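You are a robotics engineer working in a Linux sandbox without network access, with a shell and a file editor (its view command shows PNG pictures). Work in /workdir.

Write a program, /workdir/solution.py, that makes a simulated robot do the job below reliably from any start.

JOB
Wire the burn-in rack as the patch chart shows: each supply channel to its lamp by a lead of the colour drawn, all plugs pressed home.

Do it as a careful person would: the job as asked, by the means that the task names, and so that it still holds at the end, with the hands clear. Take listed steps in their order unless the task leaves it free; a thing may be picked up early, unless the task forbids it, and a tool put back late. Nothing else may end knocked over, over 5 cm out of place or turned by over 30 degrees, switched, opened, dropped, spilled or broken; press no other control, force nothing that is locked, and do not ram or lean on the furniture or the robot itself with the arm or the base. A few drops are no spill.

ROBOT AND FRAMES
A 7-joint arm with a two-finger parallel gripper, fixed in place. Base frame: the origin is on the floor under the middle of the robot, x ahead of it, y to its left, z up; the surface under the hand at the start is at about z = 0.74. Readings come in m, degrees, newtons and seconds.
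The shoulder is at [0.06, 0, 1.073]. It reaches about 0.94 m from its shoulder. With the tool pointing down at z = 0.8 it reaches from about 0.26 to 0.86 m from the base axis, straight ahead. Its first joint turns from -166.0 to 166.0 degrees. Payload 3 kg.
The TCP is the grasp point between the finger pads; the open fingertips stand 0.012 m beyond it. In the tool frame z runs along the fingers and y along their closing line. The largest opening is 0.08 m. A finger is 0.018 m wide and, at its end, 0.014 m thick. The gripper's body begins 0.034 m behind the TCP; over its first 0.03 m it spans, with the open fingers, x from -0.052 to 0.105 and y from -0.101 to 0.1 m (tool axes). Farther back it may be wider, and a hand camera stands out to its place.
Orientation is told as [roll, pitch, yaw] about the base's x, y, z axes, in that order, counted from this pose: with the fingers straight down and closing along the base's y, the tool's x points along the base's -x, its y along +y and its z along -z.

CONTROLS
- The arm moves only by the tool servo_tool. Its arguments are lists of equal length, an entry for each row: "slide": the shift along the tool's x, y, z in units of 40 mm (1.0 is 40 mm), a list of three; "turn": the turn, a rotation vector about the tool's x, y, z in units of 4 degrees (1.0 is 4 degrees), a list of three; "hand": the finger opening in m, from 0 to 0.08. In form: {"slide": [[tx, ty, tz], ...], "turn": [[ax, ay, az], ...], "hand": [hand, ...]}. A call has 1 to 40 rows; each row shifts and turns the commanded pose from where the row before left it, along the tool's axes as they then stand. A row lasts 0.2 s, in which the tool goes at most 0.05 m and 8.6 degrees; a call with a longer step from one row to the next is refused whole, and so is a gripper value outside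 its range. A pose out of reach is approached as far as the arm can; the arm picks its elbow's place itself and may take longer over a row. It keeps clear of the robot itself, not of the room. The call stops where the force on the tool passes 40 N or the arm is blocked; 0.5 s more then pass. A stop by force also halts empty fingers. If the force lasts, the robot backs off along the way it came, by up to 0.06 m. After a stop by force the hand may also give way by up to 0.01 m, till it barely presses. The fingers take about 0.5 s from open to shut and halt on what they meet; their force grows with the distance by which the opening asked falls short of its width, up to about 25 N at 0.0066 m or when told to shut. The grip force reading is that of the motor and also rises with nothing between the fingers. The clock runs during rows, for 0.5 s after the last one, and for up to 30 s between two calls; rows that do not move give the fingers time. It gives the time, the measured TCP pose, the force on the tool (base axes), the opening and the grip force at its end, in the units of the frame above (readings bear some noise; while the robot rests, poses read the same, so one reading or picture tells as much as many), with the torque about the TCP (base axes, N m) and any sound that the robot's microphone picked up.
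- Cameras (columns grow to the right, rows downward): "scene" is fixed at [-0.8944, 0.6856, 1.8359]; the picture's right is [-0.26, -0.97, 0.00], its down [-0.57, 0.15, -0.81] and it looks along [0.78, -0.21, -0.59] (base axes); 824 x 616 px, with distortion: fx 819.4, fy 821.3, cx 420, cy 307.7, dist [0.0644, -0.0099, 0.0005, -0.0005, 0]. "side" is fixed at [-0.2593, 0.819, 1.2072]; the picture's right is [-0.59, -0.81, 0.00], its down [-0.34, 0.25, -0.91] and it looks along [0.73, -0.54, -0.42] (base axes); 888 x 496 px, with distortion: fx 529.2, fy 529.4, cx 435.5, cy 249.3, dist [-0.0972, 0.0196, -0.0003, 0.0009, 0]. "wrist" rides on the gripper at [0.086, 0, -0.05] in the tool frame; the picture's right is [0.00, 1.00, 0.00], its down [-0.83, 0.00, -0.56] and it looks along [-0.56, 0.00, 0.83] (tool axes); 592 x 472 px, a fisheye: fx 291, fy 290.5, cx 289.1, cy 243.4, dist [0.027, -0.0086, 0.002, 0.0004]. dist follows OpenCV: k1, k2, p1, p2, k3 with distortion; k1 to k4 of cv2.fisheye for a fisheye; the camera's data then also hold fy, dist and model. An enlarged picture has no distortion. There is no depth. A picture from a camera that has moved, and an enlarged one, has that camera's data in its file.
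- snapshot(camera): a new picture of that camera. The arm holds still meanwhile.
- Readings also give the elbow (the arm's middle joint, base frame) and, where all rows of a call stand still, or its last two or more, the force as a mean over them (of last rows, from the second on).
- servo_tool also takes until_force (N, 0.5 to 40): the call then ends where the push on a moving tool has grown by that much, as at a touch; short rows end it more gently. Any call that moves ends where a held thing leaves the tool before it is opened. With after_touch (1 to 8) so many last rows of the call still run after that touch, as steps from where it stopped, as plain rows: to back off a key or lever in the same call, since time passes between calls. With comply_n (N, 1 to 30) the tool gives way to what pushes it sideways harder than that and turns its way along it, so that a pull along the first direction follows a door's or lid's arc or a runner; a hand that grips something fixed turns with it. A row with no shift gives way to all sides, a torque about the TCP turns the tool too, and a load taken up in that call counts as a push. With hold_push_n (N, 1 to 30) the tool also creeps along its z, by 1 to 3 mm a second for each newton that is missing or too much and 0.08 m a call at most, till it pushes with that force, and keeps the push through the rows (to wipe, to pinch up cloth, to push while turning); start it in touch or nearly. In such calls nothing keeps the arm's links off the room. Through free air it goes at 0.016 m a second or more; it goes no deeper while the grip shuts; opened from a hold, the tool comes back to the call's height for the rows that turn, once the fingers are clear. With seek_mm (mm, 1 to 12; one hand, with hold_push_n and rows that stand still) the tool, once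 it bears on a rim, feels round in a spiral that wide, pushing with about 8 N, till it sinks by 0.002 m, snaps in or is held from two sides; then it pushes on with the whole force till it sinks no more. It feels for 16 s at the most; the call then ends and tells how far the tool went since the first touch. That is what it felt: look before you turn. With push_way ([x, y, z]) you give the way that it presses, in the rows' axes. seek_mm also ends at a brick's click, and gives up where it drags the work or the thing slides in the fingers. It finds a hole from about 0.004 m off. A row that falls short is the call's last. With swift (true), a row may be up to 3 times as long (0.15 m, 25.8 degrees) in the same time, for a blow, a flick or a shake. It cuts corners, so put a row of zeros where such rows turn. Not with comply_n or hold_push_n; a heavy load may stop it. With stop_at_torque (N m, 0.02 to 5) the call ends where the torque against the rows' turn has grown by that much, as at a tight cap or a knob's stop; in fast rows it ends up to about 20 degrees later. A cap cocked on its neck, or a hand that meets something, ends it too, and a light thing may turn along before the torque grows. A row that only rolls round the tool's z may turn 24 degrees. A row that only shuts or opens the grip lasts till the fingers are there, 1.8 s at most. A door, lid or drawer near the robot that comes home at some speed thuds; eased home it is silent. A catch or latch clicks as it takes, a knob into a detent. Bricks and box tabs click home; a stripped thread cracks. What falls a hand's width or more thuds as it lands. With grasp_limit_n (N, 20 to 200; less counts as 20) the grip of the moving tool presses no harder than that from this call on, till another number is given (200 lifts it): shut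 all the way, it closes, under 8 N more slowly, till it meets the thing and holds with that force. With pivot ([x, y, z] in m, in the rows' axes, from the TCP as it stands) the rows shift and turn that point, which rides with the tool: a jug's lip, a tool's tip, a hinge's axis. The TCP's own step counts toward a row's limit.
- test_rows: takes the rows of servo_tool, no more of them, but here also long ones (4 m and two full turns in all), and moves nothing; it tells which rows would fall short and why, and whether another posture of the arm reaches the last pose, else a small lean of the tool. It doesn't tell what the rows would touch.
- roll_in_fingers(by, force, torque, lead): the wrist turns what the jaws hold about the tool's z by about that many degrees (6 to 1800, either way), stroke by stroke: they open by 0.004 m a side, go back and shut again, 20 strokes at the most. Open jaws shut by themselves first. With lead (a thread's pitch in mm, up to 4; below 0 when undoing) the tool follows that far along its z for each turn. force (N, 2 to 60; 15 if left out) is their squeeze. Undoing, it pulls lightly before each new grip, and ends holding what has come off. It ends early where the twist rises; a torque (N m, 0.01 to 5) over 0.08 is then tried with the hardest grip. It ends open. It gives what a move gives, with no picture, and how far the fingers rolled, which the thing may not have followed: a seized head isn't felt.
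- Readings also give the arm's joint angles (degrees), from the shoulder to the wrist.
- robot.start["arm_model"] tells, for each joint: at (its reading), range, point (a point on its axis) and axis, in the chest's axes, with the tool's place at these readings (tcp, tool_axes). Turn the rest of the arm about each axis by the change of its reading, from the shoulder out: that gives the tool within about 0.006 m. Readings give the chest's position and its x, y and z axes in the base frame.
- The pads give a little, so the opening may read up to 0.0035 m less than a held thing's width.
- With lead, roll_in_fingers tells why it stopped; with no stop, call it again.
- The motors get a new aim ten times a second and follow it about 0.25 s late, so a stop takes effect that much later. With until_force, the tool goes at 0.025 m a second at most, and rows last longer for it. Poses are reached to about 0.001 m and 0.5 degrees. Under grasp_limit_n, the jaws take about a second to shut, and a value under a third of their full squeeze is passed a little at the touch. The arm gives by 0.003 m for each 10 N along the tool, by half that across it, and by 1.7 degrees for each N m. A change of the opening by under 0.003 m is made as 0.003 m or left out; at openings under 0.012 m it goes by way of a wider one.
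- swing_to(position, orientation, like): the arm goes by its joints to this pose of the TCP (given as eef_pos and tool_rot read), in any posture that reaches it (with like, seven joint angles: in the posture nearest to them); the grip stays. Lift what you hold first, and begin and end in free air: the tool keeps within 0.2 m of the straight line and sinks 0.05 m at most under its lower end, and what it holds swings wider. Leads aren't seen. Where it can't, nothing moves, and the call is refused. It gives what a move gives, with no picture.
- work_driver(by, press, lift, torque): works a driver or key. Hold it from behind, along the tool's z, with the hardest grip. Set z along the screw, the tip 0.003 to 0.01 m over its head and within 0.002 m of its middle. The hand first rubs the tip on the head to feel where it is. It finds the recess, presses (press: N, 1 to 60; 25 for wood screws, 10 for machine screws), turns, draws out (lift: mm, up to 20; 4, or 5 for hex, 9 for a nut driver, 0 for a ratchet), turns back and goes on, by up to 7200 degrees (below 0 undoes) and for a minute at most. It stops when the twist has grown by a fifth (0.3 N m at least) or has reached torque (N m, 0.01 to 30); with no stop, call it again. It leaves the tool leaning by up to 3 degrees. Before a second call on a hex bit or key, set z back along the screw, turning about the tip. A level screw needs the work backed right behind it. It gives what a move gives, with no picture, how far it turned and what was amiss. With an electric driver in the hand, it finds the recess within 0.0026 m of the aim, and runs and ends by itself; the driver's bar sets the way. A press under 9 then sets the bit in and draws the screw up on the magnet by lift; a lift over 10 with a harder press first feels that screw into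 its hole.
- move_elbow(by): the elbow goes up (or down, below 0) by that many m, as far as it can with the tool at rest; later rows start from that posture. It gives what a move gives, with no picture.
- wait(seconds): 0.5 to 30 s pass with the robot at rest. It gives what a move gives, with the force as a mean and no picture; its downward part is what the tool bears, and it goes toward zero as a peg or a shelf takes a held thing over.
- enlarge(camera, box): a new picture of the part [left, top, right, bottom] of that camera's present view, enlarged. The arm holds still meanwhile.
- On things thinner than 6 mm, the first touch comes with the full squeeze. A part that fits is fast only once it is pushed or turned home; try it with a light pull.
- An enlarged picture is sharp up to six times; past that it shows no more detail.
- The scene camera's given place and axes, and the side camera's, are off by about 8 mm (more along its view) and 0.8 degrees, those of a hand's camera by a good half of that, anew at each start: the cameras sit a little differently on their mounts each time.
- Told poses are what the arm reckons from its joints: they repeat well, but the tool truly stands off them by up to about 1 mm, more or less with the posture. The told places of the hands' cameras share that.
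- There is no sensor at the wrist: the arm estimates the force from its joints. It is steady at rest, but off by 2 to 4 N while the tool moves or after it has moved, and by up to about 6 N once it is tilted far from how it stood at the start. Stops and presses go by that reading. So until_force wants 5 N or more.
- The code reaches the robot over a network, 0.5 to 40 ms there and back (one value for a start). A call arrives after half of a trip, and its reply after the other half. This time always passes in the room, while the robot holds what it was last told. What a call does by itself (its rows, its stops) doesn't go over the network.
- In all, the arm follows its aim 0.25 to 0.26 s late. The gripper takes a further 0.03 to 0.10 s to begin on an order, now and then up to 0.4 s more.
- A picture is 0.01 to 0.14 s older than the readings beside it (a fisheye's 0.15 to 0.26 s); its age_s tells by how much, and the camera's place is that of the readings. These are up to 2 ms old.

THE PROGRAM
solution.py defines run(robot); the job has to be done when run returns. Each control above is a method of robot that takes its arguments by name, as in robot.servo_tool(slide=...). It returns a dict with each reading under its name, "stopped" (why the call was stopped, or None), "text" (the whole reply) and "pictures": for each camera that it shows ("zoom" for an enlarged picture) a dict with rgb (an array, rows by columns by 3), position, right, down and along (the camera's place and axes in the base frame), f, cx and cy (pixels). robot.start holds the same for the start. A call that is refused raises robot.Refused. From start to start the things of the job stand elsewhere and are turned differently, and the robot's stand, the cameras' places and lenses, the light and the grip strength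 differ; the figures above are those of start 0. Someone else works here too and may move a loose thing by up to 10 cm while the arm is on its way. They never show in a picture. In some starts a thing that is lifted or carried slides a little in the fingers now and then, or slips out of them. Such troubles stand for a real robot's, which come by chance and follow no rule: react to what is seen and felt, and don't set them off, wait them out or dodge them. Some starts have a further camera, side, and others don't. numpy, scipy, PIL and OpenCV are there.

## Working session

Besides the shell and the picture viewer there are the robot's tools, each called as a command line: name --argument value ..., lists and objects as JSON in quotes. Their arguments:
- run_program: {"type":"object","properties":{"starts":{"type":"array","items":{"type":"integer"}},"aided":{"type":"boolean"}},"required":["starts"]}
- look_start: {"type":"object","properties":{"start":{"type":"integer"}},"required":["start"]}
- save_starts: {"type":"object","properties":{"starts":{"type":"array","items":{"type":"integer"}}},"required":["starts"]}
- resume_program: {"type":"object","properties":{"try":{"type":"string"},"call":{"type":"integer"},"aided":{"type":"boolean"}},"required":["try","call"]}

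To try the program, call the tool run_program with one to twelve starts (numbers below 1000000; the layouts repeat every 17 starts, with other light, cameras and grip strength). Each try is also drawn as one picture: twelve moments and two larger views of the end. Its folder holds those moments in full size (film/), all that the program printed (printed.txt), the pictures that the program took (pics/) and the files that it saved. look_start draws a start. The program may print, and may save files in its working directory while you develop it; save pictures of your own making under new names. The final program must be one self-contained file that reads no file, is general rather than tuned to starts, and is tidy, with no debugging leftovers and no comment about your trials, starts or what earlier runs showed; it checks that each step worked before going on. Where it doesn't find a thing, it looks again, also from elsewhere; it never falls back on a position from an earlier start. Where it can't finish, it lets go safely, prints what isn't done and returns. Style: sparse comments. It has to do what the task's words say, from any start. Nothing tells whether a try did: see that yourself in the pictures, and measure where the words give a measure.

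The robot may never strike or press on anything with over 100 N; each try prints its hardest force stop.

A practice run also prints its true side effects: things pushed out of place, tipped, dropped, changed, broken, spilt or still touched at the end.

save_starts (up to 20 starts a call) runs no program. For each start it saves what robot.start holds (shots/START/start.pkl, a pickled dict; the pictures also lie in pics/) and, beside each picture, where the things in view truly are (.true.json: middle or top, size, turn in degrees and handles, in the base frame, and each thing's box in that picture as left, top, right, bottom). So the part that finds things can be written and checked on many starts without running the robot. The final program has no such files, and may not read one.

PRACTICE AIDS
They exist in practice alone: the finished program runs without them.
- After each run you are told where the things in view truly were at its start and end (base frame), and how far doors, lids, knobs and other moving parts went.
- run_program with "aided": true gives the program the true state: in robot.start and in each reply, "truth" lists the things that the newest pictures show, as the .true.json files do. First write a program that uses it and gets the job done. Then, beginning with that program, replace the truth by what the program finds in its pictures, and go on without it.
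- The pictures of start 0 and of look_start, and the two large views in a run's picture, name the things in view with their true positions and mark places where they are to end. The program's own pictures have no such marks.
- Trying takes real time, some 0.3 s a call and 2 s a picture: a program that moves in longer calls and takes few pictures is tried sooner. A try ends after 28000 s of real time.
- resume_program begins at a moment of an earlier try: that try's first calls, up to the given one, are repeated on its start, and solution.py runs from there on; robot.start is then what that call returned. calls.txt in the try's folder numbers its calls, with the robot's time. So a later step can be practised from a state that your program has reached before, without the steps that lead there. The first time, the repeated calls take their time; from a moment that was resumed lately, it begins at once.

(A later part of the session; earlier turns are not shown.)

```bash
cd /workdir && ls && wc -l src/*.py && cat dev/build.sh && cat src/a_core.py
```

```text
__pycache__
bak
dev
log.txt
pics
runs
shots
solution.py
src
start0
view
  294 src/a_core.py
  185 src/b_rack.py
  324 src/c_leads.py
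  288 src/d_hand.py
  139 src/e_plan.py
  231 src/f_job.py
 1461 total
#!/bin/bash
# dev build: build.sh ; final build: build.sh final
cd /workdir
if [ "$1" = final ]; then
  cat src/*.py | grep -v '#DBG' > solution.py
else
  cat src/*.py dev/dbg_head.py $@ > solution.py
fi
python -m py_compile solution.py && wc -l solution.py
"""Wire a burn-in rack as its patch chart shows.

Lengths are in mm and angles in degrees. Once the rack is found, everything is told in the rack's
frame: x into the panels, y to the left along them, z up from the bench.
"""
import itertools
import re
from collections import Counter
from contextlib import suppress
from dataclasses import dataclass, replace
from functools import cache, cached_property

import cv2
import numpy as np
from scipy.ndimage import map_coordinates
from scipy.optimize import least_squares, linear_sum_assignment
from scipy.spatial.transform import Rotation
from scipy.stats import siegelslopes

BENCH_Z = 740.0
UP = np.array([0.0, 0.0, 1.0])
HAND_DOWN = np.diag([-1.0, 1.0, -1.0])
WRIST_BEHIND, WRIST_OFFSET, WRIST_REACH = 207.0, 88.0, 695.0  # any farther out, the elbow locks
COLOURS = ("red", "yellow", "blue")

SOCKET_NAMES = "ABC123456DEF"
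SOCKET_Y = np.array([365.0, 280, 195, 105, 63, 21, -21, -63, -105, -195, -280, -365])
SOCKET_Z, SOCKET_WIDTH = 42.0, 6.4
SOCKETS = np.column_stack([np.zeros(12), SOCKET_Y, np.full(12, SOCKET_Z)])
CHANNELS, LAMPS = (3, 4, 5, 6, 7, 8), (0, 1, 2, 9, 10, 11)
RACK_TOP, LAMP_FRONT, LAMP_TOP = 75.0, 24.0, 125.0

# A plug, measured from the middle of its body toward the pin.
HALF_WIDTH, NOSE, TIP, TAIL = 7.0, 13.0, 23.0, -23.0
CABLE_RADIUS, CABLE_LENGTH = 2.3, 423.0

TILT = 14.0  # keeps the hand off the lamps and its camera off the bench


class Stuck(Exception):
    """The job cannot go on."""


def heading(yaw):
    return np.array([np.cos(np.radians(yaw)), np.sin(np.radians(yaw)), 0.0])


def bearing(v):
    return float(np.degrees(np.arctan2(v[1], v[0])))


def wrap(angle):
    return (angle + 180.0) % 360.0 - 180.0


def attitude(yaw, pitch=0.0, roll=0.0):
    """Axes whose x points along yaw and rises by pitch."""
    return Rotation.from_euler("xyz", [roll, -pitch, yaw], degrees=True).as_matrix()


def hand_axes(yaw, tilt=0.0, roll=0.0):
    """Tool axes with the camera trailing and the fingers leaning forward by tilt."""
    return attitude(yaw, tilt, roll) @ HAND_DOWN


def turned(rotvec):
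    return Rotation.from_rotvec(rotvec).as_matrix()


def sample(image, uv, outside=0.0):
    uv = np.asarray(uv)
    return map_coordinates(image, [uv[..., 1], uv[..., 0]], order=1, cval=outside)


class View:
    """A picture with its camera's place."""

    def __init__(self, picture, position, axes):
        self.picture, self.position, self.axes = picture, position, axes
        self.rgb = np.asarray(picture["rgb"])
        self.focal = np.array([picture["f"], picture.get("fy", picture["f"])], float)
        self.middle = np.array([picture["cx"], picture["cy"]], float)
        self.fisheye = picture.get("model") == "fisheye"
        self.dist = np.array(picture.get("dist", np.zeros(5)), float)
        self.hidden = None
        self._edges = {}

    def project(self, points):
        c = (np.asarray(points, float) - self.position) @ self.axes
        k, across = self.dist, np.hypot(c[..., 0], c[..., 1]) + 1e-9
        if self.fisheye:
            a = np.minimum(np.arctan2(across, c[..., 2]), 1.6)
            r = a * (1 + a**2 * (k[0] + a**2 * (k[1] + a**2 * (k[2] + a**2 * k[3]))))
        else:
            a = np.minimum(across / np.maximum(c[..., 2], 1e-6), 1.6)
            r = a * (1 + a**2 * (k[0] + a**2 * k[1]))
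        return c[..., :2] * (r / across)[..., None] * self.focal + self.middle

    def rays(self, uv):
        flat = ((np.asarray(uv, float) - self.middle) / self.focal).reshape(-1, 1, 2)
        undistort = cv2.fisheye.undistortPoints if self.fisheye else cv2.undistortPoints
        flat = undistort(flat, np.eye(3), self.dist).reshape(-1, 2)
        rays = np.column_stack([flat, np.ones(len(flat))]) @ self.axes.T
        return rays / np.linalg.norm(rays, axis=1, keepdims=True)

    def on_level(self, uv, z):
        rays = self.rays(uv)
        return self.position + rays * ((z - self.position[2]) / np.minimum(rays[:, 2:], -1e-3))

    def pixel_size(self, points):
        return np.linalg.norm(points - self.position, axis=-1) / self.focal[0]

    def warp(self, image, points):
        uv = self.project(points).astype(np.float32)
        return cv2.remap(image, uv[..., 0], uv[..., 1], cv2.INTER_LINEAR)

    def shows(self, points):
        """Whether the points lie in the picture, away from its rim and from the hand."""
        uv = self.project(points)
        seen = np.all((uv > 2) & (uv < np.array(self.rgb.shape[1::-1]) - 3), axis=-1)
        if self.fisheye:
            off = (uv - self.middle) / self.focal
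            seen &= (np.linalg.norm(off, axis=-1) < 0.99) & (off[..., 1] < 0.28)
        return seen & ~self.hidden(points) if self.hidden else seen

    @cached_property
    def grey(self):
        return cv2.GaussianBlur(cv2.cvtColor(self.rgb, cv2.COLOR_RGB2GRAY).astype(np.float32), (0, 0), 0.6)

    @cached_property
    def tint(self):
        """For each colour, how far each pixel has it: 0.5 at a lead's outline."""
        r, g, b = cv2.split(cv2.GaussianBlur(self.rgb.astype(np.float32), (0, 0), 0.6))
        bright = np.maximum(np.maximum(r, g), b) + 6
        strength = {"red": ((r - np.maximum(g, b)) / bright - 0.34) / 0.4,
                    "yellow": ((np.minimum(r, g) - b) / bright - 0.37) / 0.3,
                    "blue": ((b - np.maximum(r, g)) / bright - 0.17) / 0.4}
        return {colour: np.clip(0.5 + s, 0, 1) for colour, s in strength.items()}

    @cached_property
    def other_tints(self):
        return {colour: np.maximum(*(self.tint[c] for c in COLOURS if c != colour)) for colour in COLOURS}

    def edges(self, colour):
        """Distance in pixels to that colour's outline (negative inside) and to the other colours."""
        if colour not in self._edges:
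            fine = cv2.resize(self.tint[colour], None, fx=2, fy=2, interpolation=cv2.INTER_LINEAR) > 0.5
            signed = np.where(fine, 0.5 - distance_to(~fine), distance_to(fine) - 0.5)
            self._edges[colour] = (cv2.resize(signed, self.rgb.shape[1::-1], interpolation=cv2.INTER_AREA) / 2,
                                   distance_to(self.other_tints[colour] > 0.5))
        return self._edges[colour]


def distance_to(mask):
    return np.minimum(cv2.distanceTransform((~mask).astype(np.uint8), cv2.DIST_L2, cv2.DIST_MASK_PRECISE), 1e3)


class Arm:
    """The robot, moved and read in a frame of our choice."""

    def __init__(self, robot):
        self.robot, self.reply = robot, robot.start
        self.camera_error = np.zeros(6)
        self.shoulder = 1000 * np.add(robot.start["chest position"], robot.start["arm_model"]["point"][1])
        self.opening, self.heard = self.gap, ""
        self.use_base_frame()
        view = self.view_of(robot.start["pictures"]["wrist"])
        self.camera = View(view.picture, (view.position - self.position) @ self.axes, self.axes.T @ view.axes)

    def use_base_frame(self):
        self.origin, self.turn = np.array([0.0, 0.0, BENCH_Z]), np.eye(3)
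        self.aim_at_rest()

    def shift_frame(self, origin, yaw):
        self.origin, self.turn = self.origin + self.turn @ origin, self.turn @ attitude(yaw)
        self.aim_at_rest()

    def aim_at_rest(self):
        self.aim, self.aim_axes = self.position, self.axes

    @property
    def position(self):
        return (np.array(self.reply["eef_pos"]) * 1000 - self.origin) @ self.turn

    @property
    def axes(self):
        return self.turn.T @ Rotation.from_euler("xyz", self.reply["tool_rot"], degrees=True).as_matrix() @ HAND_DOWN

    @property
    def yaw(self):
        return bearing(self.axes[:, 1]) - 90.0

    @property
    def force(self):
        return np.array(self.reply["contact_force"]) @ self.turn

    @property
    def gap(self):
        return self.reply["finger_gap"] * 1000

    def rows(self, poses, step, swing):
        rows, (place, axes) = [], (self.aim, self.aim_axes)
        for goal, goal_axes in poses:
            rotvec = Rotation.from_matrix(axes.T @ goal_axes).as_rotvec()
            count = int(np.ceil(max(np.linalg.norm(goal - place) / step,
                                    np.degrees(np.linalg.norm(rotvec)) / swing, 1e-6)))
            for i in range(count):
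                slide = (goal - place) @ axes @ turned(rotvec * i / count) / count
                rows.append(((slide / 40).tolist(), (np.degrees(rotvec) / count / 4).tolist()))
            place, axes = goal, goal_axes
        return rows

    def follow(self, poses, opening=None, step=45.0, swing=8.0, rest=2, **options):
        """Go through the poses; False if the arm was stopped or fell short."""
        poses = [(np.array(place, float), axes) for place, axes in poses]
        self.opening = self.opening if opening is None else opening
        rows = self.rows(poses, step, swing) + [([0, 0, 0], [0, 0, 0])] * rest
        self.heard = ""
        for first in range(0, len(rows), 40):
            slides, turns = zip(*rows[first:first + 40])
            self.reply = self.robot.servo_tool(slide=list(slides), turn=list(turns),
                                               hand=[self.opening / 1000] * len(slides), **options)
            self.heard += " ".join(re.findall(r"heard: (.*)", self.reply["text"]))
            if self.reply["stopped"]:
                self.aim_at_rest()
                return False
        self.aim, self.aim_axes = poses[-1]
        slack = Rotation.from_matrix(self.aim_axes.T @ self.axes).as_rotvec()
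        if np.linalg.norm(self.position - self.aim) > 15 or np.linalg.norm(slack) > 0.09:
            self.aim_at_rest()
            return False
        if rest and np.linalg.norm(self.force) < 5:  # in free air, what is left over is drift of the aim
            drift = self.position - self.aim
            self.aim = self.aim + drift * (0.5 if np.linalg.norm(drift) < 2 else 0.9)
            self.aim_axes = self.aim_axes @ turned(slack / 2)
        return True

    def go(self, place=None, axes=None, **options):
        return self.follow([(self.aim if place is None else place, self.aim_axes if axes is None else axes)], **options)

    def grip(self, opening):
        return self.go(opening=opening, rest=3)

    def untwist(self):
        """In free air, bring the elbow back over the arm if it has wandered to one side or locked."""
        place, angles = list(self.reply["eef_pos"]), list(self.reply["tool_rot"])
        if abs(self.reply["joint angles"][2]) > 50 or self.reply["joint angles"][3] < 28:
            with suppress(self.robot.Refused):
                self.reply = self.robot.swing_to(position=place, orientation=angles,
                                                 like=[bearing(place), 0, 0, 120, 0, 60, bearing(place) - angles[2]])
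            self.aim_at_rest()
            dbg('UNTWIST', self.reply['joint angles'])  #DBG

    def stand_near(self, place, axes):
        """Come to rest there, or as near as the arm reaches with ease."""
        out = place - (self.shoulder - self.origin) @ self.turn
        for share in np.linspace(0, 0.3, 31):
            back = share * out * [1, 1, 0]
            x, y, z = (out - back) @ axes
            if np.hypot(z - WRIST_BEHIND, np.hypot(x, y) - WRIST_OFFSET) < WRIST_REACH:
                break
        self.go(place - back, axes, rest=3)

    def look_from(self, place, axes):
        self.stand_near(place, axes)
        return self.look()

    def view_of(self, picture, on_hand=True):
        position = (np.array(picture["position"]) * 1000 - self.origin) @ self.turn
        u, _, vt = np.linalg.svd(np.array([picture["right"], picture["down"], picture["along"]]).T)
        view = View(picture, position, self.turn.T @ u @ vt)
        view.tool_axes = self.axes
        return remounted(view, self.camera_error) if on_hand else view

    def look(self):
        return self.view_of(self.robot.snapshot(camera="wrist")["pictures"]["wrist"])

    def look_closely(self, points, margin):
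        """An enlarged picture of those points."""
        uv = self.camera.project((points - self.position) @ self.axes)
        low = np.maximum(uv.min(axis=0) - margin, 0)
        high = np.minimum(uv.max(axis=0) + margin, self.camera.rgb.shape[1::-1])
        box = [int(v) for v in (*low, *high)]
        return self.view_of(self.robot.enlarge(camera="wrist", box=box)["pictures"]["zoom"])


def remounted(view, error):
    """The view of a hand camera that is off by error: a shift and a rotation vector, in tool axes."""
    tool = view.tool_axes
    moved = View(view.picture, view.position + tool @ error[:3], turned(tool @ np.radians(error[3:])) @ view.axes)
    moved.tool_axes = tool
    return moved
```

```bash
cd /workdir && cat src/e_plan.py src/f_job.py
```

```text
# The order of the work. Points on the bench are complex numbers here.

def flat(points):
    return points @ [1, 1j, 0]


def spaced(line, count):
    arc = np.append(0, np.cumsum(np.abs(np.diff(line))))
    return np.interp(np.linspace(0, arc[-1], count), arc, line)


def course(lead, moved):
    """About how a lead lies once those of its ends are plugged in: like a spring that the bench holds back."""
    if not moved:
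        return flat(lead.line)
    ends = [seated(plug.colour, lead.sockets[end]) if end in moved else plug for end, plug in enumerate(lead.ends)]
    clamped = np.array([plug.socket is not None for plug in ends])
    old, start, finish = spaced(flat(lead.line[2:-2]), 17), flat(ends[0].centre), flat(ends[1].centre)
    bearings = np.unwrap(np.angle(np.diff(old)))

    def line(angles):
        return start + np.append(0, np.cumsum(np.exp(1j * angles))) * 0.98 * (CABLE_LENGTH - 2 * TAIL) / 16

    def strain(angles):
        shifts = np.append((line(angles) - old) / 500, (line(angles)[-1] - finish) / 5)
        askew = np.angle(np.exp(1j * angles[[0, -1]]) * [-1, 1])
        return np.concatenate([np.diff(angles - 0.4 * bearings), shifts.real, shifts.imag, 3 * clamped * askew])

    bent = line(least_squares(strain, bearings, method="lm", ftol=1e-4).x)
    return spaced(np.concatenate([[flat(ends[0].at(NOSE))], bent, [flat(ends[1].at(NOSE))]]), len(lead.line))


def crossings(a, b):
    """Where two lines cross, as (piece of the one, piece of the other, sense)."""
    way_a, way_b, gap = np.diff(a)[:, None], np.diff(b), np.conj(b[:-1] - a[:-1, None])
    sense = (np.conj(way_a) * way_b).imag + 1e-9
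    along = np.array([(gap * way_b).imag, (gap * way_a).imag]) / sense
    return [(i, j, np.sign(sense[i, j])) for i, j in np.argwhere(((along >= 0) & (along < 1)).all(axis=0))]


def underneath(a, i, b, j, views):
    """How likely that piece of one lead is under that piece of another."""
    def hidden(lead, piece, colour):
        points = np.linspace(lead.line[max(piece - 1, 0)], lead.line[min(piece + 2, len(lead.line) - 1)], 20)
        view = min(views, key=lambda v: v.pixel_size(points[0]) + 9 * (not v.shows(points).all()))
        return sample(view.tint[colour], view.project(points)).max()

    signs = (b.line[j, 2] - a.line[i, 2]) / 30
    if a.colour != b.colour:
        signs += hidden(a, i, b.colour) - hidden(b, j, a.colour)
    return float(signs > 0) if abs(signs) > 0.2 else 0.5


def crowding(line, place):
    return np.exp(-(np.abs(line - flat(place)) / 25) ** 2).sum()


def lies_under(plug, socket):
    """Whether a plug in that socket would keep the fingers from this one."""
    return plug.centre[0] > -70 and abs(plug.centre[1] - SOCKET_Y[socket]) < 22


def free_place(plug, lead, leads):
    """A spot near the plug where it can be taken up again without hindrance."""
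    others = np.concatenate([flat(other.line) for other in leads if other is not lead] + [[0]])
    partner = next(end for end in lead.ends if end is not plug)

    def cost(place):
        span = np.linalg.norm(place - partner.centre)
        return (crowding(others, place) + crowding(others, place - [25, 0, 0]) + max(span - 250, 70 - span, 0) / 10
                + np.linalg.norm(place - plug.centre) / 60 + max(-150 - place[0], abs(place[1]) - 380, 0) / 40)

    return min((np.array([x, plug.centre[1] + y, HALF_WIDTH]) for x in range(-220, -99, 15)
                for y in range(-120, 121, 15)), key=cost)


def wiring_order(leads, views):
    """The loose ends, as (lead, end), in the order that buries, drags and winds up the other leads least."""
    lie = cache(course)

    @cache
    def cover(lead, end, other, other_moved):
        plug = lead.ends[end]
        return (crowding(lie(other, other_moved), plug.at(GRIP_AT))
                + sum(8 * lies_under(plug, other.sockets[k]) for k in other_moved))

    @cache
    def pull(lead, end, moved, other, other_moved, crossed):
        """The cost of drawing a lead along beneath another, and their crossings after it, told from both."""
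        before, after = lie(lead, moved), lie(lead, moved | {end})
        fresh, kept, cost = crossings(after, lie(other, other_moved)), [], 0.0
        loose = [k * len(after) for k in (0, 1) if other.ends[k].socket is None and k not in other_moved]
        for i, j, sense, under in crossed:
            cost += under * max(abs(after[i] - before[i]) - 80, 0) / 3 * sum(np.exp(-abs(j - k) / 20) for k in loose)
            _, same = min([(abs(c[0] - i) + abs(c[1] - j), c) for c in fresh if c[2] == sense] + [(45, ())])
            if same:
                fresh.remove(same)
                kept.append((*same, under))
            else:
                cost += under * 14 * np.exp(-abs(i - end * len(after)) / 18)
        kept += [(*crossing, 0.0) for crossing in fresh]
        return cost, tuple(kept), tuple((j, i, -sense, 1 - under) for i, j, sense, under in kept)

    def move(order, crossed, lead, end):
        moved = {owner: frozenset(k for done, k in order if done is owner) for owner in leads}
        crossed, crowd, cost = dict(crossed), 0.0, 0.0
        for other in leads:
            if other is not lead:
                drag, crossed[lead, other], crossed[other, lead] = pull(
                    lead, end, moved[lead], other, moved[other], crossed[lead, other])
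                crowd, cost = crowd + cover(lead, end, other, moved[other]), cost + drag
        partner_y = SOCKET_Y[lead.sockets[1 - end]] if moved[lead] else lead.ends[1 - end].centre[1]
        pinch = max(60 - (SOCKET_Y[lead.sockets[end]] - partner_y) * (1 - 2 * end), 0) / 8
        move.parts = crowd + crowd**2 / 6, cost, pinch  #DBG
        return cost + crowd + crowd**2 / 6 + pinch, crossed

    start = {(a, b): tuple((i, j, sense, underneath(a, i, b, j, views))
                           for i, j, sense in crossings(flat(a.line), flat(b.line)))
             for a, b in itertools.permutations(leads, 2)}
    ends = [(lead, end) for lead in leads for end in (0, 1) if lead.ends[end].socket is None]
    plans = [(0.0, [], start)]
    for _ in ends:
        best = {}
        for (cost, order, crossed), step in itertools.product(plans, ends):
            if step not in order:
                more, now_crossed = move(order, crossed, *step)
                key = frozenset(order + [step]), tuple(now_crossed.values())
                if key not in best or cost + more < best[key][0]:
                    best[key] = cost + more, order + [step], now_crossed
        plans = sorted(best.values(), key=lambda plan: plan[0])[:1000]
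    cost, order, _ = plans[0]  #DBG
    over, out = start, []  #DBG
    for k, step in enumerate(order):  #DBG
        more, over = move(order[:k], over, *step)  #DBG
        out.append(SOCKET_NAMES[step[0].sockets[step[1]]] + ''.join('%s%.0f' % t for t in zip('cdp', move.parts) if t[1] > 0.5))  #DBG
    dbg('  ORDER %.0f' % cost, ' '.join(out))  #DBG
    return plans[0][1]


# The job

OVERVIEW = [(-115, y, 270) for y in (220, 0, -220)]
SECOND_LOOK = [(-170, 330, 220), (-95, 200, 210), (-200, 70, 200), (-95, 0, 210), (-200, -70, 200),
               (-95, -200, 210), (-170, -330, 220)]
MOST_STEPS, MOST_TRIES = 70, 9
PROUD, PROUD_IF_PRESSED, PROUD_FROM_AFAR = 0.9, 1.6, 3.0  # how far a plug may be seen to stand out beyond the rest


class Job:
    def __init__(self, robot):
        self.arm = Arm(robot)
        self.chart, self.leads, self.views, self.seen_closely = [], [], [], False
        self.tries, self.misses, self.clearings = Counter(), Counter(), Counter()
        self.mendings, self.presses, self.snagged = Counter(), Counter(), set()

    def run(self):
        self.chart = find_rack(self.arm)
        for _ in range(MOST_STEPS):
            self.take_stock()
            if self.mend() or self.wire():
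                continue
            if self.undone():
                self.take_stock(thorough=True)
            self.check_seats()
            if not (self.mend() or self.wire()):
                return
        self.take_stock(thorough=True)
        self.check_seats()

    @property
    def plugged(self):
        return [plug for lead in self.leads for plug in lead.ends if plug.socket is not None]

    def rise(self):
        x, y, z = self.arm.position
        if z < 140:
            turn_to(self.arm, np.array([min(x, -70), y, 150]), hand_axes(0, 5), rest=0)

    def look_over(self, places):
        arm = self.arm
        return [arm.look_from(place, hand_axes(0, -15)) for place in places[::1 if arm.position[1] > 0 else -1]]

    def take_stock(self, thorough=False):
        """Find all leads anew, with more pictures where the first leave a doubt."""
        self.rise()
        views = self.look_over(OVERVIEW)
        self.arm.untwist()
        dbg('STOCK', self.arm.robot.n)  #DBG
        found = [] if thorough else [find_leads(views, colour, self.chart, self.leads) for colour in COLOURS]
        if thorough or not all(clear for _, clear in found):
            views += self.look_over(SECOND_LOOK)
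            dbg('STOCK', self.arm.robot.n, 'thorough')  #DBG
            found = [find_leads(views, colour, self.chart, self.leads) for colour in COLOURS]
        self.leads, self.views, self.seen_closely = [lead for leads, _ in found for lead in leads], views, False

    def check_seats(self):
        """Measure from close above how far the plugs stand out of their sockets."""
        for group in np.arange(len(SOCKETS)).reshape(-1, 3):
            self.arm.stand_near((40, 0.9 * SOCKET_Y[group].mean(), 165), hand_axes(0))
            view = self.arm.look_closely(np.vstack([SOCKETS[group], SOCKETS[group] - [50, 0, 0]]), 25)
            for lead in self.leads:
                lead.ends = [plug.socket in group and fit_seated(plug.colour, plug.socket, [view]) or plug
                             for plug in lead.ends]
        self.seen_closely = True
        dbg('SEATS', self.arm.robot.n, sorted('%s%+.1f(%.1f) %.2f' % (SOCKET_NAMES[p.socket], p.at(NOSE)[0], self.stands_out(p), p.score) for p in self.plugged))  #DBG

    def stands_out(self, plug):
        """How far a plug's nose is off the line of the others."""
        x, y, _ = np.array([other.at(NOSE) for other in self.plugged] + [[0, -400, 0], [0, 400, 0]]).T
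        return np.polyval(siegelslopes(x, y), plug.centre[1]) - plug.at(NOSE)[0]

    def is_home(self, plug, socket):
        limits = (PROUD, PROUD_IF_PRESSED) if self.seen_closely else (PROUD_FROM_AFAR, np.inf)
        return plug.socket == socket and self.stands_out(plug) < limits[self.presses[socket] > 0]

    def undone(self):
        done = [lead.sockets for lead in self.leads if all(map(self.is_home, lead.ends, lead.sockets))]
        return [row for row in self.chart if sorted(row[:2]) not in done]

    def mend(self):
        """See to a plug that stands proud or is in the wrong socket; False if there is none to see to."""
        patience = MOST_TRIES if self.seen_closely else 2
        for lead in self.leads:
            for plug, socket in zip(lead.ends, lead.sockets):
                if plug.socket is not None and not self.is_home(plug, socket) and self.mendings[plug.socket] < patience:
                    self.mendings[plug.socket] += 1
                    if plug.socket == socket and self.presses[socket] < 2:
                        self.press_again(plug)
                    else:
                        self.replug(lead, plug, socket)
                    return True
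        return False

    def wire(self):
        """Plug in the next loose end; False if there is none that can be tried."""
        taken = [plug.socket for plug in self.plugged]
        waiting = [(lead, lead.ends[end], lead.sockets[end]) for lead, end in wiring_order(self.leads, self.views)]
        ready = [step for step in waiting if step[2] not in taken and self.tries[step[2]] < MOST_TRIES]
        if not ready:
            return False
        lead, plug, socket = min(ready, key=lambda step: self.tries[step[2]] // 5)
        self.presses.clear()
        for owner, other, _ in waiting:
            if other is not plug and lies_under(other, socket) and self.clearings[socket] < 2:
                self.clearings[socket] += 1
                self.clear_away(owner, other)
                return True
        self.connect(lead, plug, socket)
        return True

    def inspect(self, plug):
        """Look at a loose plug from four sides; it, the start of its cable and the clutter, or None."""
        arm = self.arm
        x, y, _ = plug.centre
        side = 70 * np.sign(arm.position[1] - y)
        stands = [((min(x + 85, 40), y, 160), 0), ((min(x + 35, -30), y + side, 140), 0),
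                  ((min(x + 35, -30), y - side, 140), 0), ((min(x, -45), y, TRAVEL_Z + 8), 6)]
        views = [arm.look_from(place, hand_axes(0, tilt)) for place, tilt in stands]
        seen = fit_loose(plug, views)
        dbg('  inspect', arm.robot.n, seen.centre, 'yaw %.0f pitch %.0f' % (seen.yaw, seen.pitch), [round(likeness(seen, v), 2) for v in views], truth_near(arm, seen))  #DBG
        if seen.score < 0.3 or likeness(seen, views[-1]) < 0.15:
            return None
        cable = trace(seen, views, 90)[0][0]
        return seen, cable, clutter_round(seen, cable, views)

    def connect(self, lead, plug, socket):
        arm = self.arm
        self.tries[socket] += 1
        dbg('CONNECT', plug.colour, plug.centre, SOCKET_NAMES[socket], 'try', self.tries[socket])  #DBG
        found = self.inspect(plug)
        if not found:
            return
        seen, cable, clutter = found
        grasp = min(plug_grasps(arm, seen, clutter), key=lambda g: g.cost)
        dbg('  grasp', grasp.place, 'slide', grasp.landing - grasp.place, 'cost %.1f' % grasp.cost, 'clutter', len(clutter[0]))  #DBG
        hopeless = self.misses[socket] >= 2 or grasp.cost == np.inf
        if hopeless or (grasp.cost > 18 + 5 * self.tries[socket] and socket not in self.snagged):
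            drag = drag_grasp(arm, seen, cable, clutter)
            if hopeless or drag.cost < grasp.cost:
                self.misses[socket] = 0
                if not self.lay_aside(seen, drag, free_place(plug, lead, self.leads)):
                    self.snagged.add(socket)
                return
        if not take_hold(arm, grasp, 12, 15.5):
            self.misses[socket] += 1
            return
        self.misses[socket] = 0
        held = in_hand(arm, seen)
        self.deliver(lead, plug, socket, lift_out(arm, grasp, seen, clutter) and held)

    def deliver(self, lead, plug, socket, held):
        """Plug in what the fingers hold, or else lay it down."""
        if held and carry(self.arm, held, socket) and plug_in(self.arm, held, socket):
            dbg('  OUTCOME home')  #DBG
            lead.ends[lead.ends.index(plug)] = seated(plug.colour, socket)
            withdraw(self.arm)
        else:
            dbg('  OUTCOME out')  #DBG
            self.put_down(free_place(plug, lead, self.leads))

    def put_down(self, place):
        """Lay whatever the fingers still hold on the bench."""
        arm = self.arm
        if arm.gap > 2:
            stops = ((min(arm.aim[0], -50), arm.aim[1], TRAVEL_Z), np.append(place[:2], TRAVEL_Z))
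            arm.follow([(stop, hand_axes(0, TILT)) for stop in stops], step=25)
            arm.go(place + (HIGH_GRIP + 2) * UP, step=5, until_force=8)
        withdraw(arm)

    def clear_away(self, lead, plug):
        dbg('CLEAR', plug.colour, plug.centre)  #DBG
        found = self.inspect(plug)
        if found:
            self.lay_aside(found[0], drag_grasp(self.arm, *found), free_place(plug, lead, self.leads))

    def lay_aside(self, plug, grasp, goal):
        """Drag a plug to a free place, pointing at the rack; False if it would not come."""
        arm = self.arm
        dbg('  ASIDE', grasp.place - plug.centre, 'yaw %.0f' % (bearing(grasp.axes[:, 1]) - 90), 'slide', grasp.landing - grasp.place, 'cost %.1f' % grasp.cost, 'to', goal)  #DBG
        if not take_hold(arm, grasp, 2, 24):
            return False
        yaw, came = wrap(bearing(grasp.axes[:, 1]) - 90.0), False
        for share in np.linspace(1, 0, 11):
            turn = attitude(-share * np.clip(plug.yaw, -140, 140))
            place, axes = goal + turn @ (grasp.place - plug.centre), turn @ grasp.axes
            if abs(yaw - share * plug.yaw) < 115 and can_stand(arm, place, axes):
                place[2] = grasp.place[2] + 2
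                came = arm.follow([(grasp.place + 8 * UP, grasp.axes), (place + 6 * UP, axes), (place, axes)],
                                  step=5, swing=3, until_force=7)
                break
        withdraw(arm)
        return came

    def press_again(self, plug):
        dbg('PRESS', SOCKET_NAMES[plug.socket], plug.centre)  #DBG
        held = grip_seated(self.arm, plug)
        if held:
            press_home(self.arm, held, plug.socket)
            self.presses[plug.socket] += 1
            withdraw(self.arm)

    def replug(self, lead, plug, socket):
        """Pull a plug out and put it where it belongs, if that socket is free."""
        arm = self.arm
        dbg('UNPLUG', SOCKET_NAMES[plug.socket], plug.centre)  #DBG
        held = grip_seated(arm, plug)
        if held and arm.go(arm.aim - [25, 0, 0], step=2):
            self.presses.clear()
            unhook(arm)
            free = all(other is plug or other.socket != socket for other in self.plugged)
            self.deliver(lead, plug, socket, free and held)
        elif held:
            withdraw(arm)


def run(robot):
    robot = Spy(robot)  #DBG
    job = Job(robot)
    try:
        job.run()
    except (Stuck, robot.Refused) as reason:
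        print(f"Stopped: {reason}")
        if job.arm.opening == 0:
            job.put_down(job.arm.position * [0, 1, 0] + [-130, 0, HALF_WIDTH])
    job.rise()
    for channel, lamp, colour in job.undone():
        print(f"Not done: channel {SOCKET_NAMES[channel]} to lamp {SOCKET_NAMES[lamp]} ({colour})")
    print('steps', sum(job.tries.values()), 'time', job.arm.reply['time_s'], 'undone', len(job.undone()))  #DBG
```

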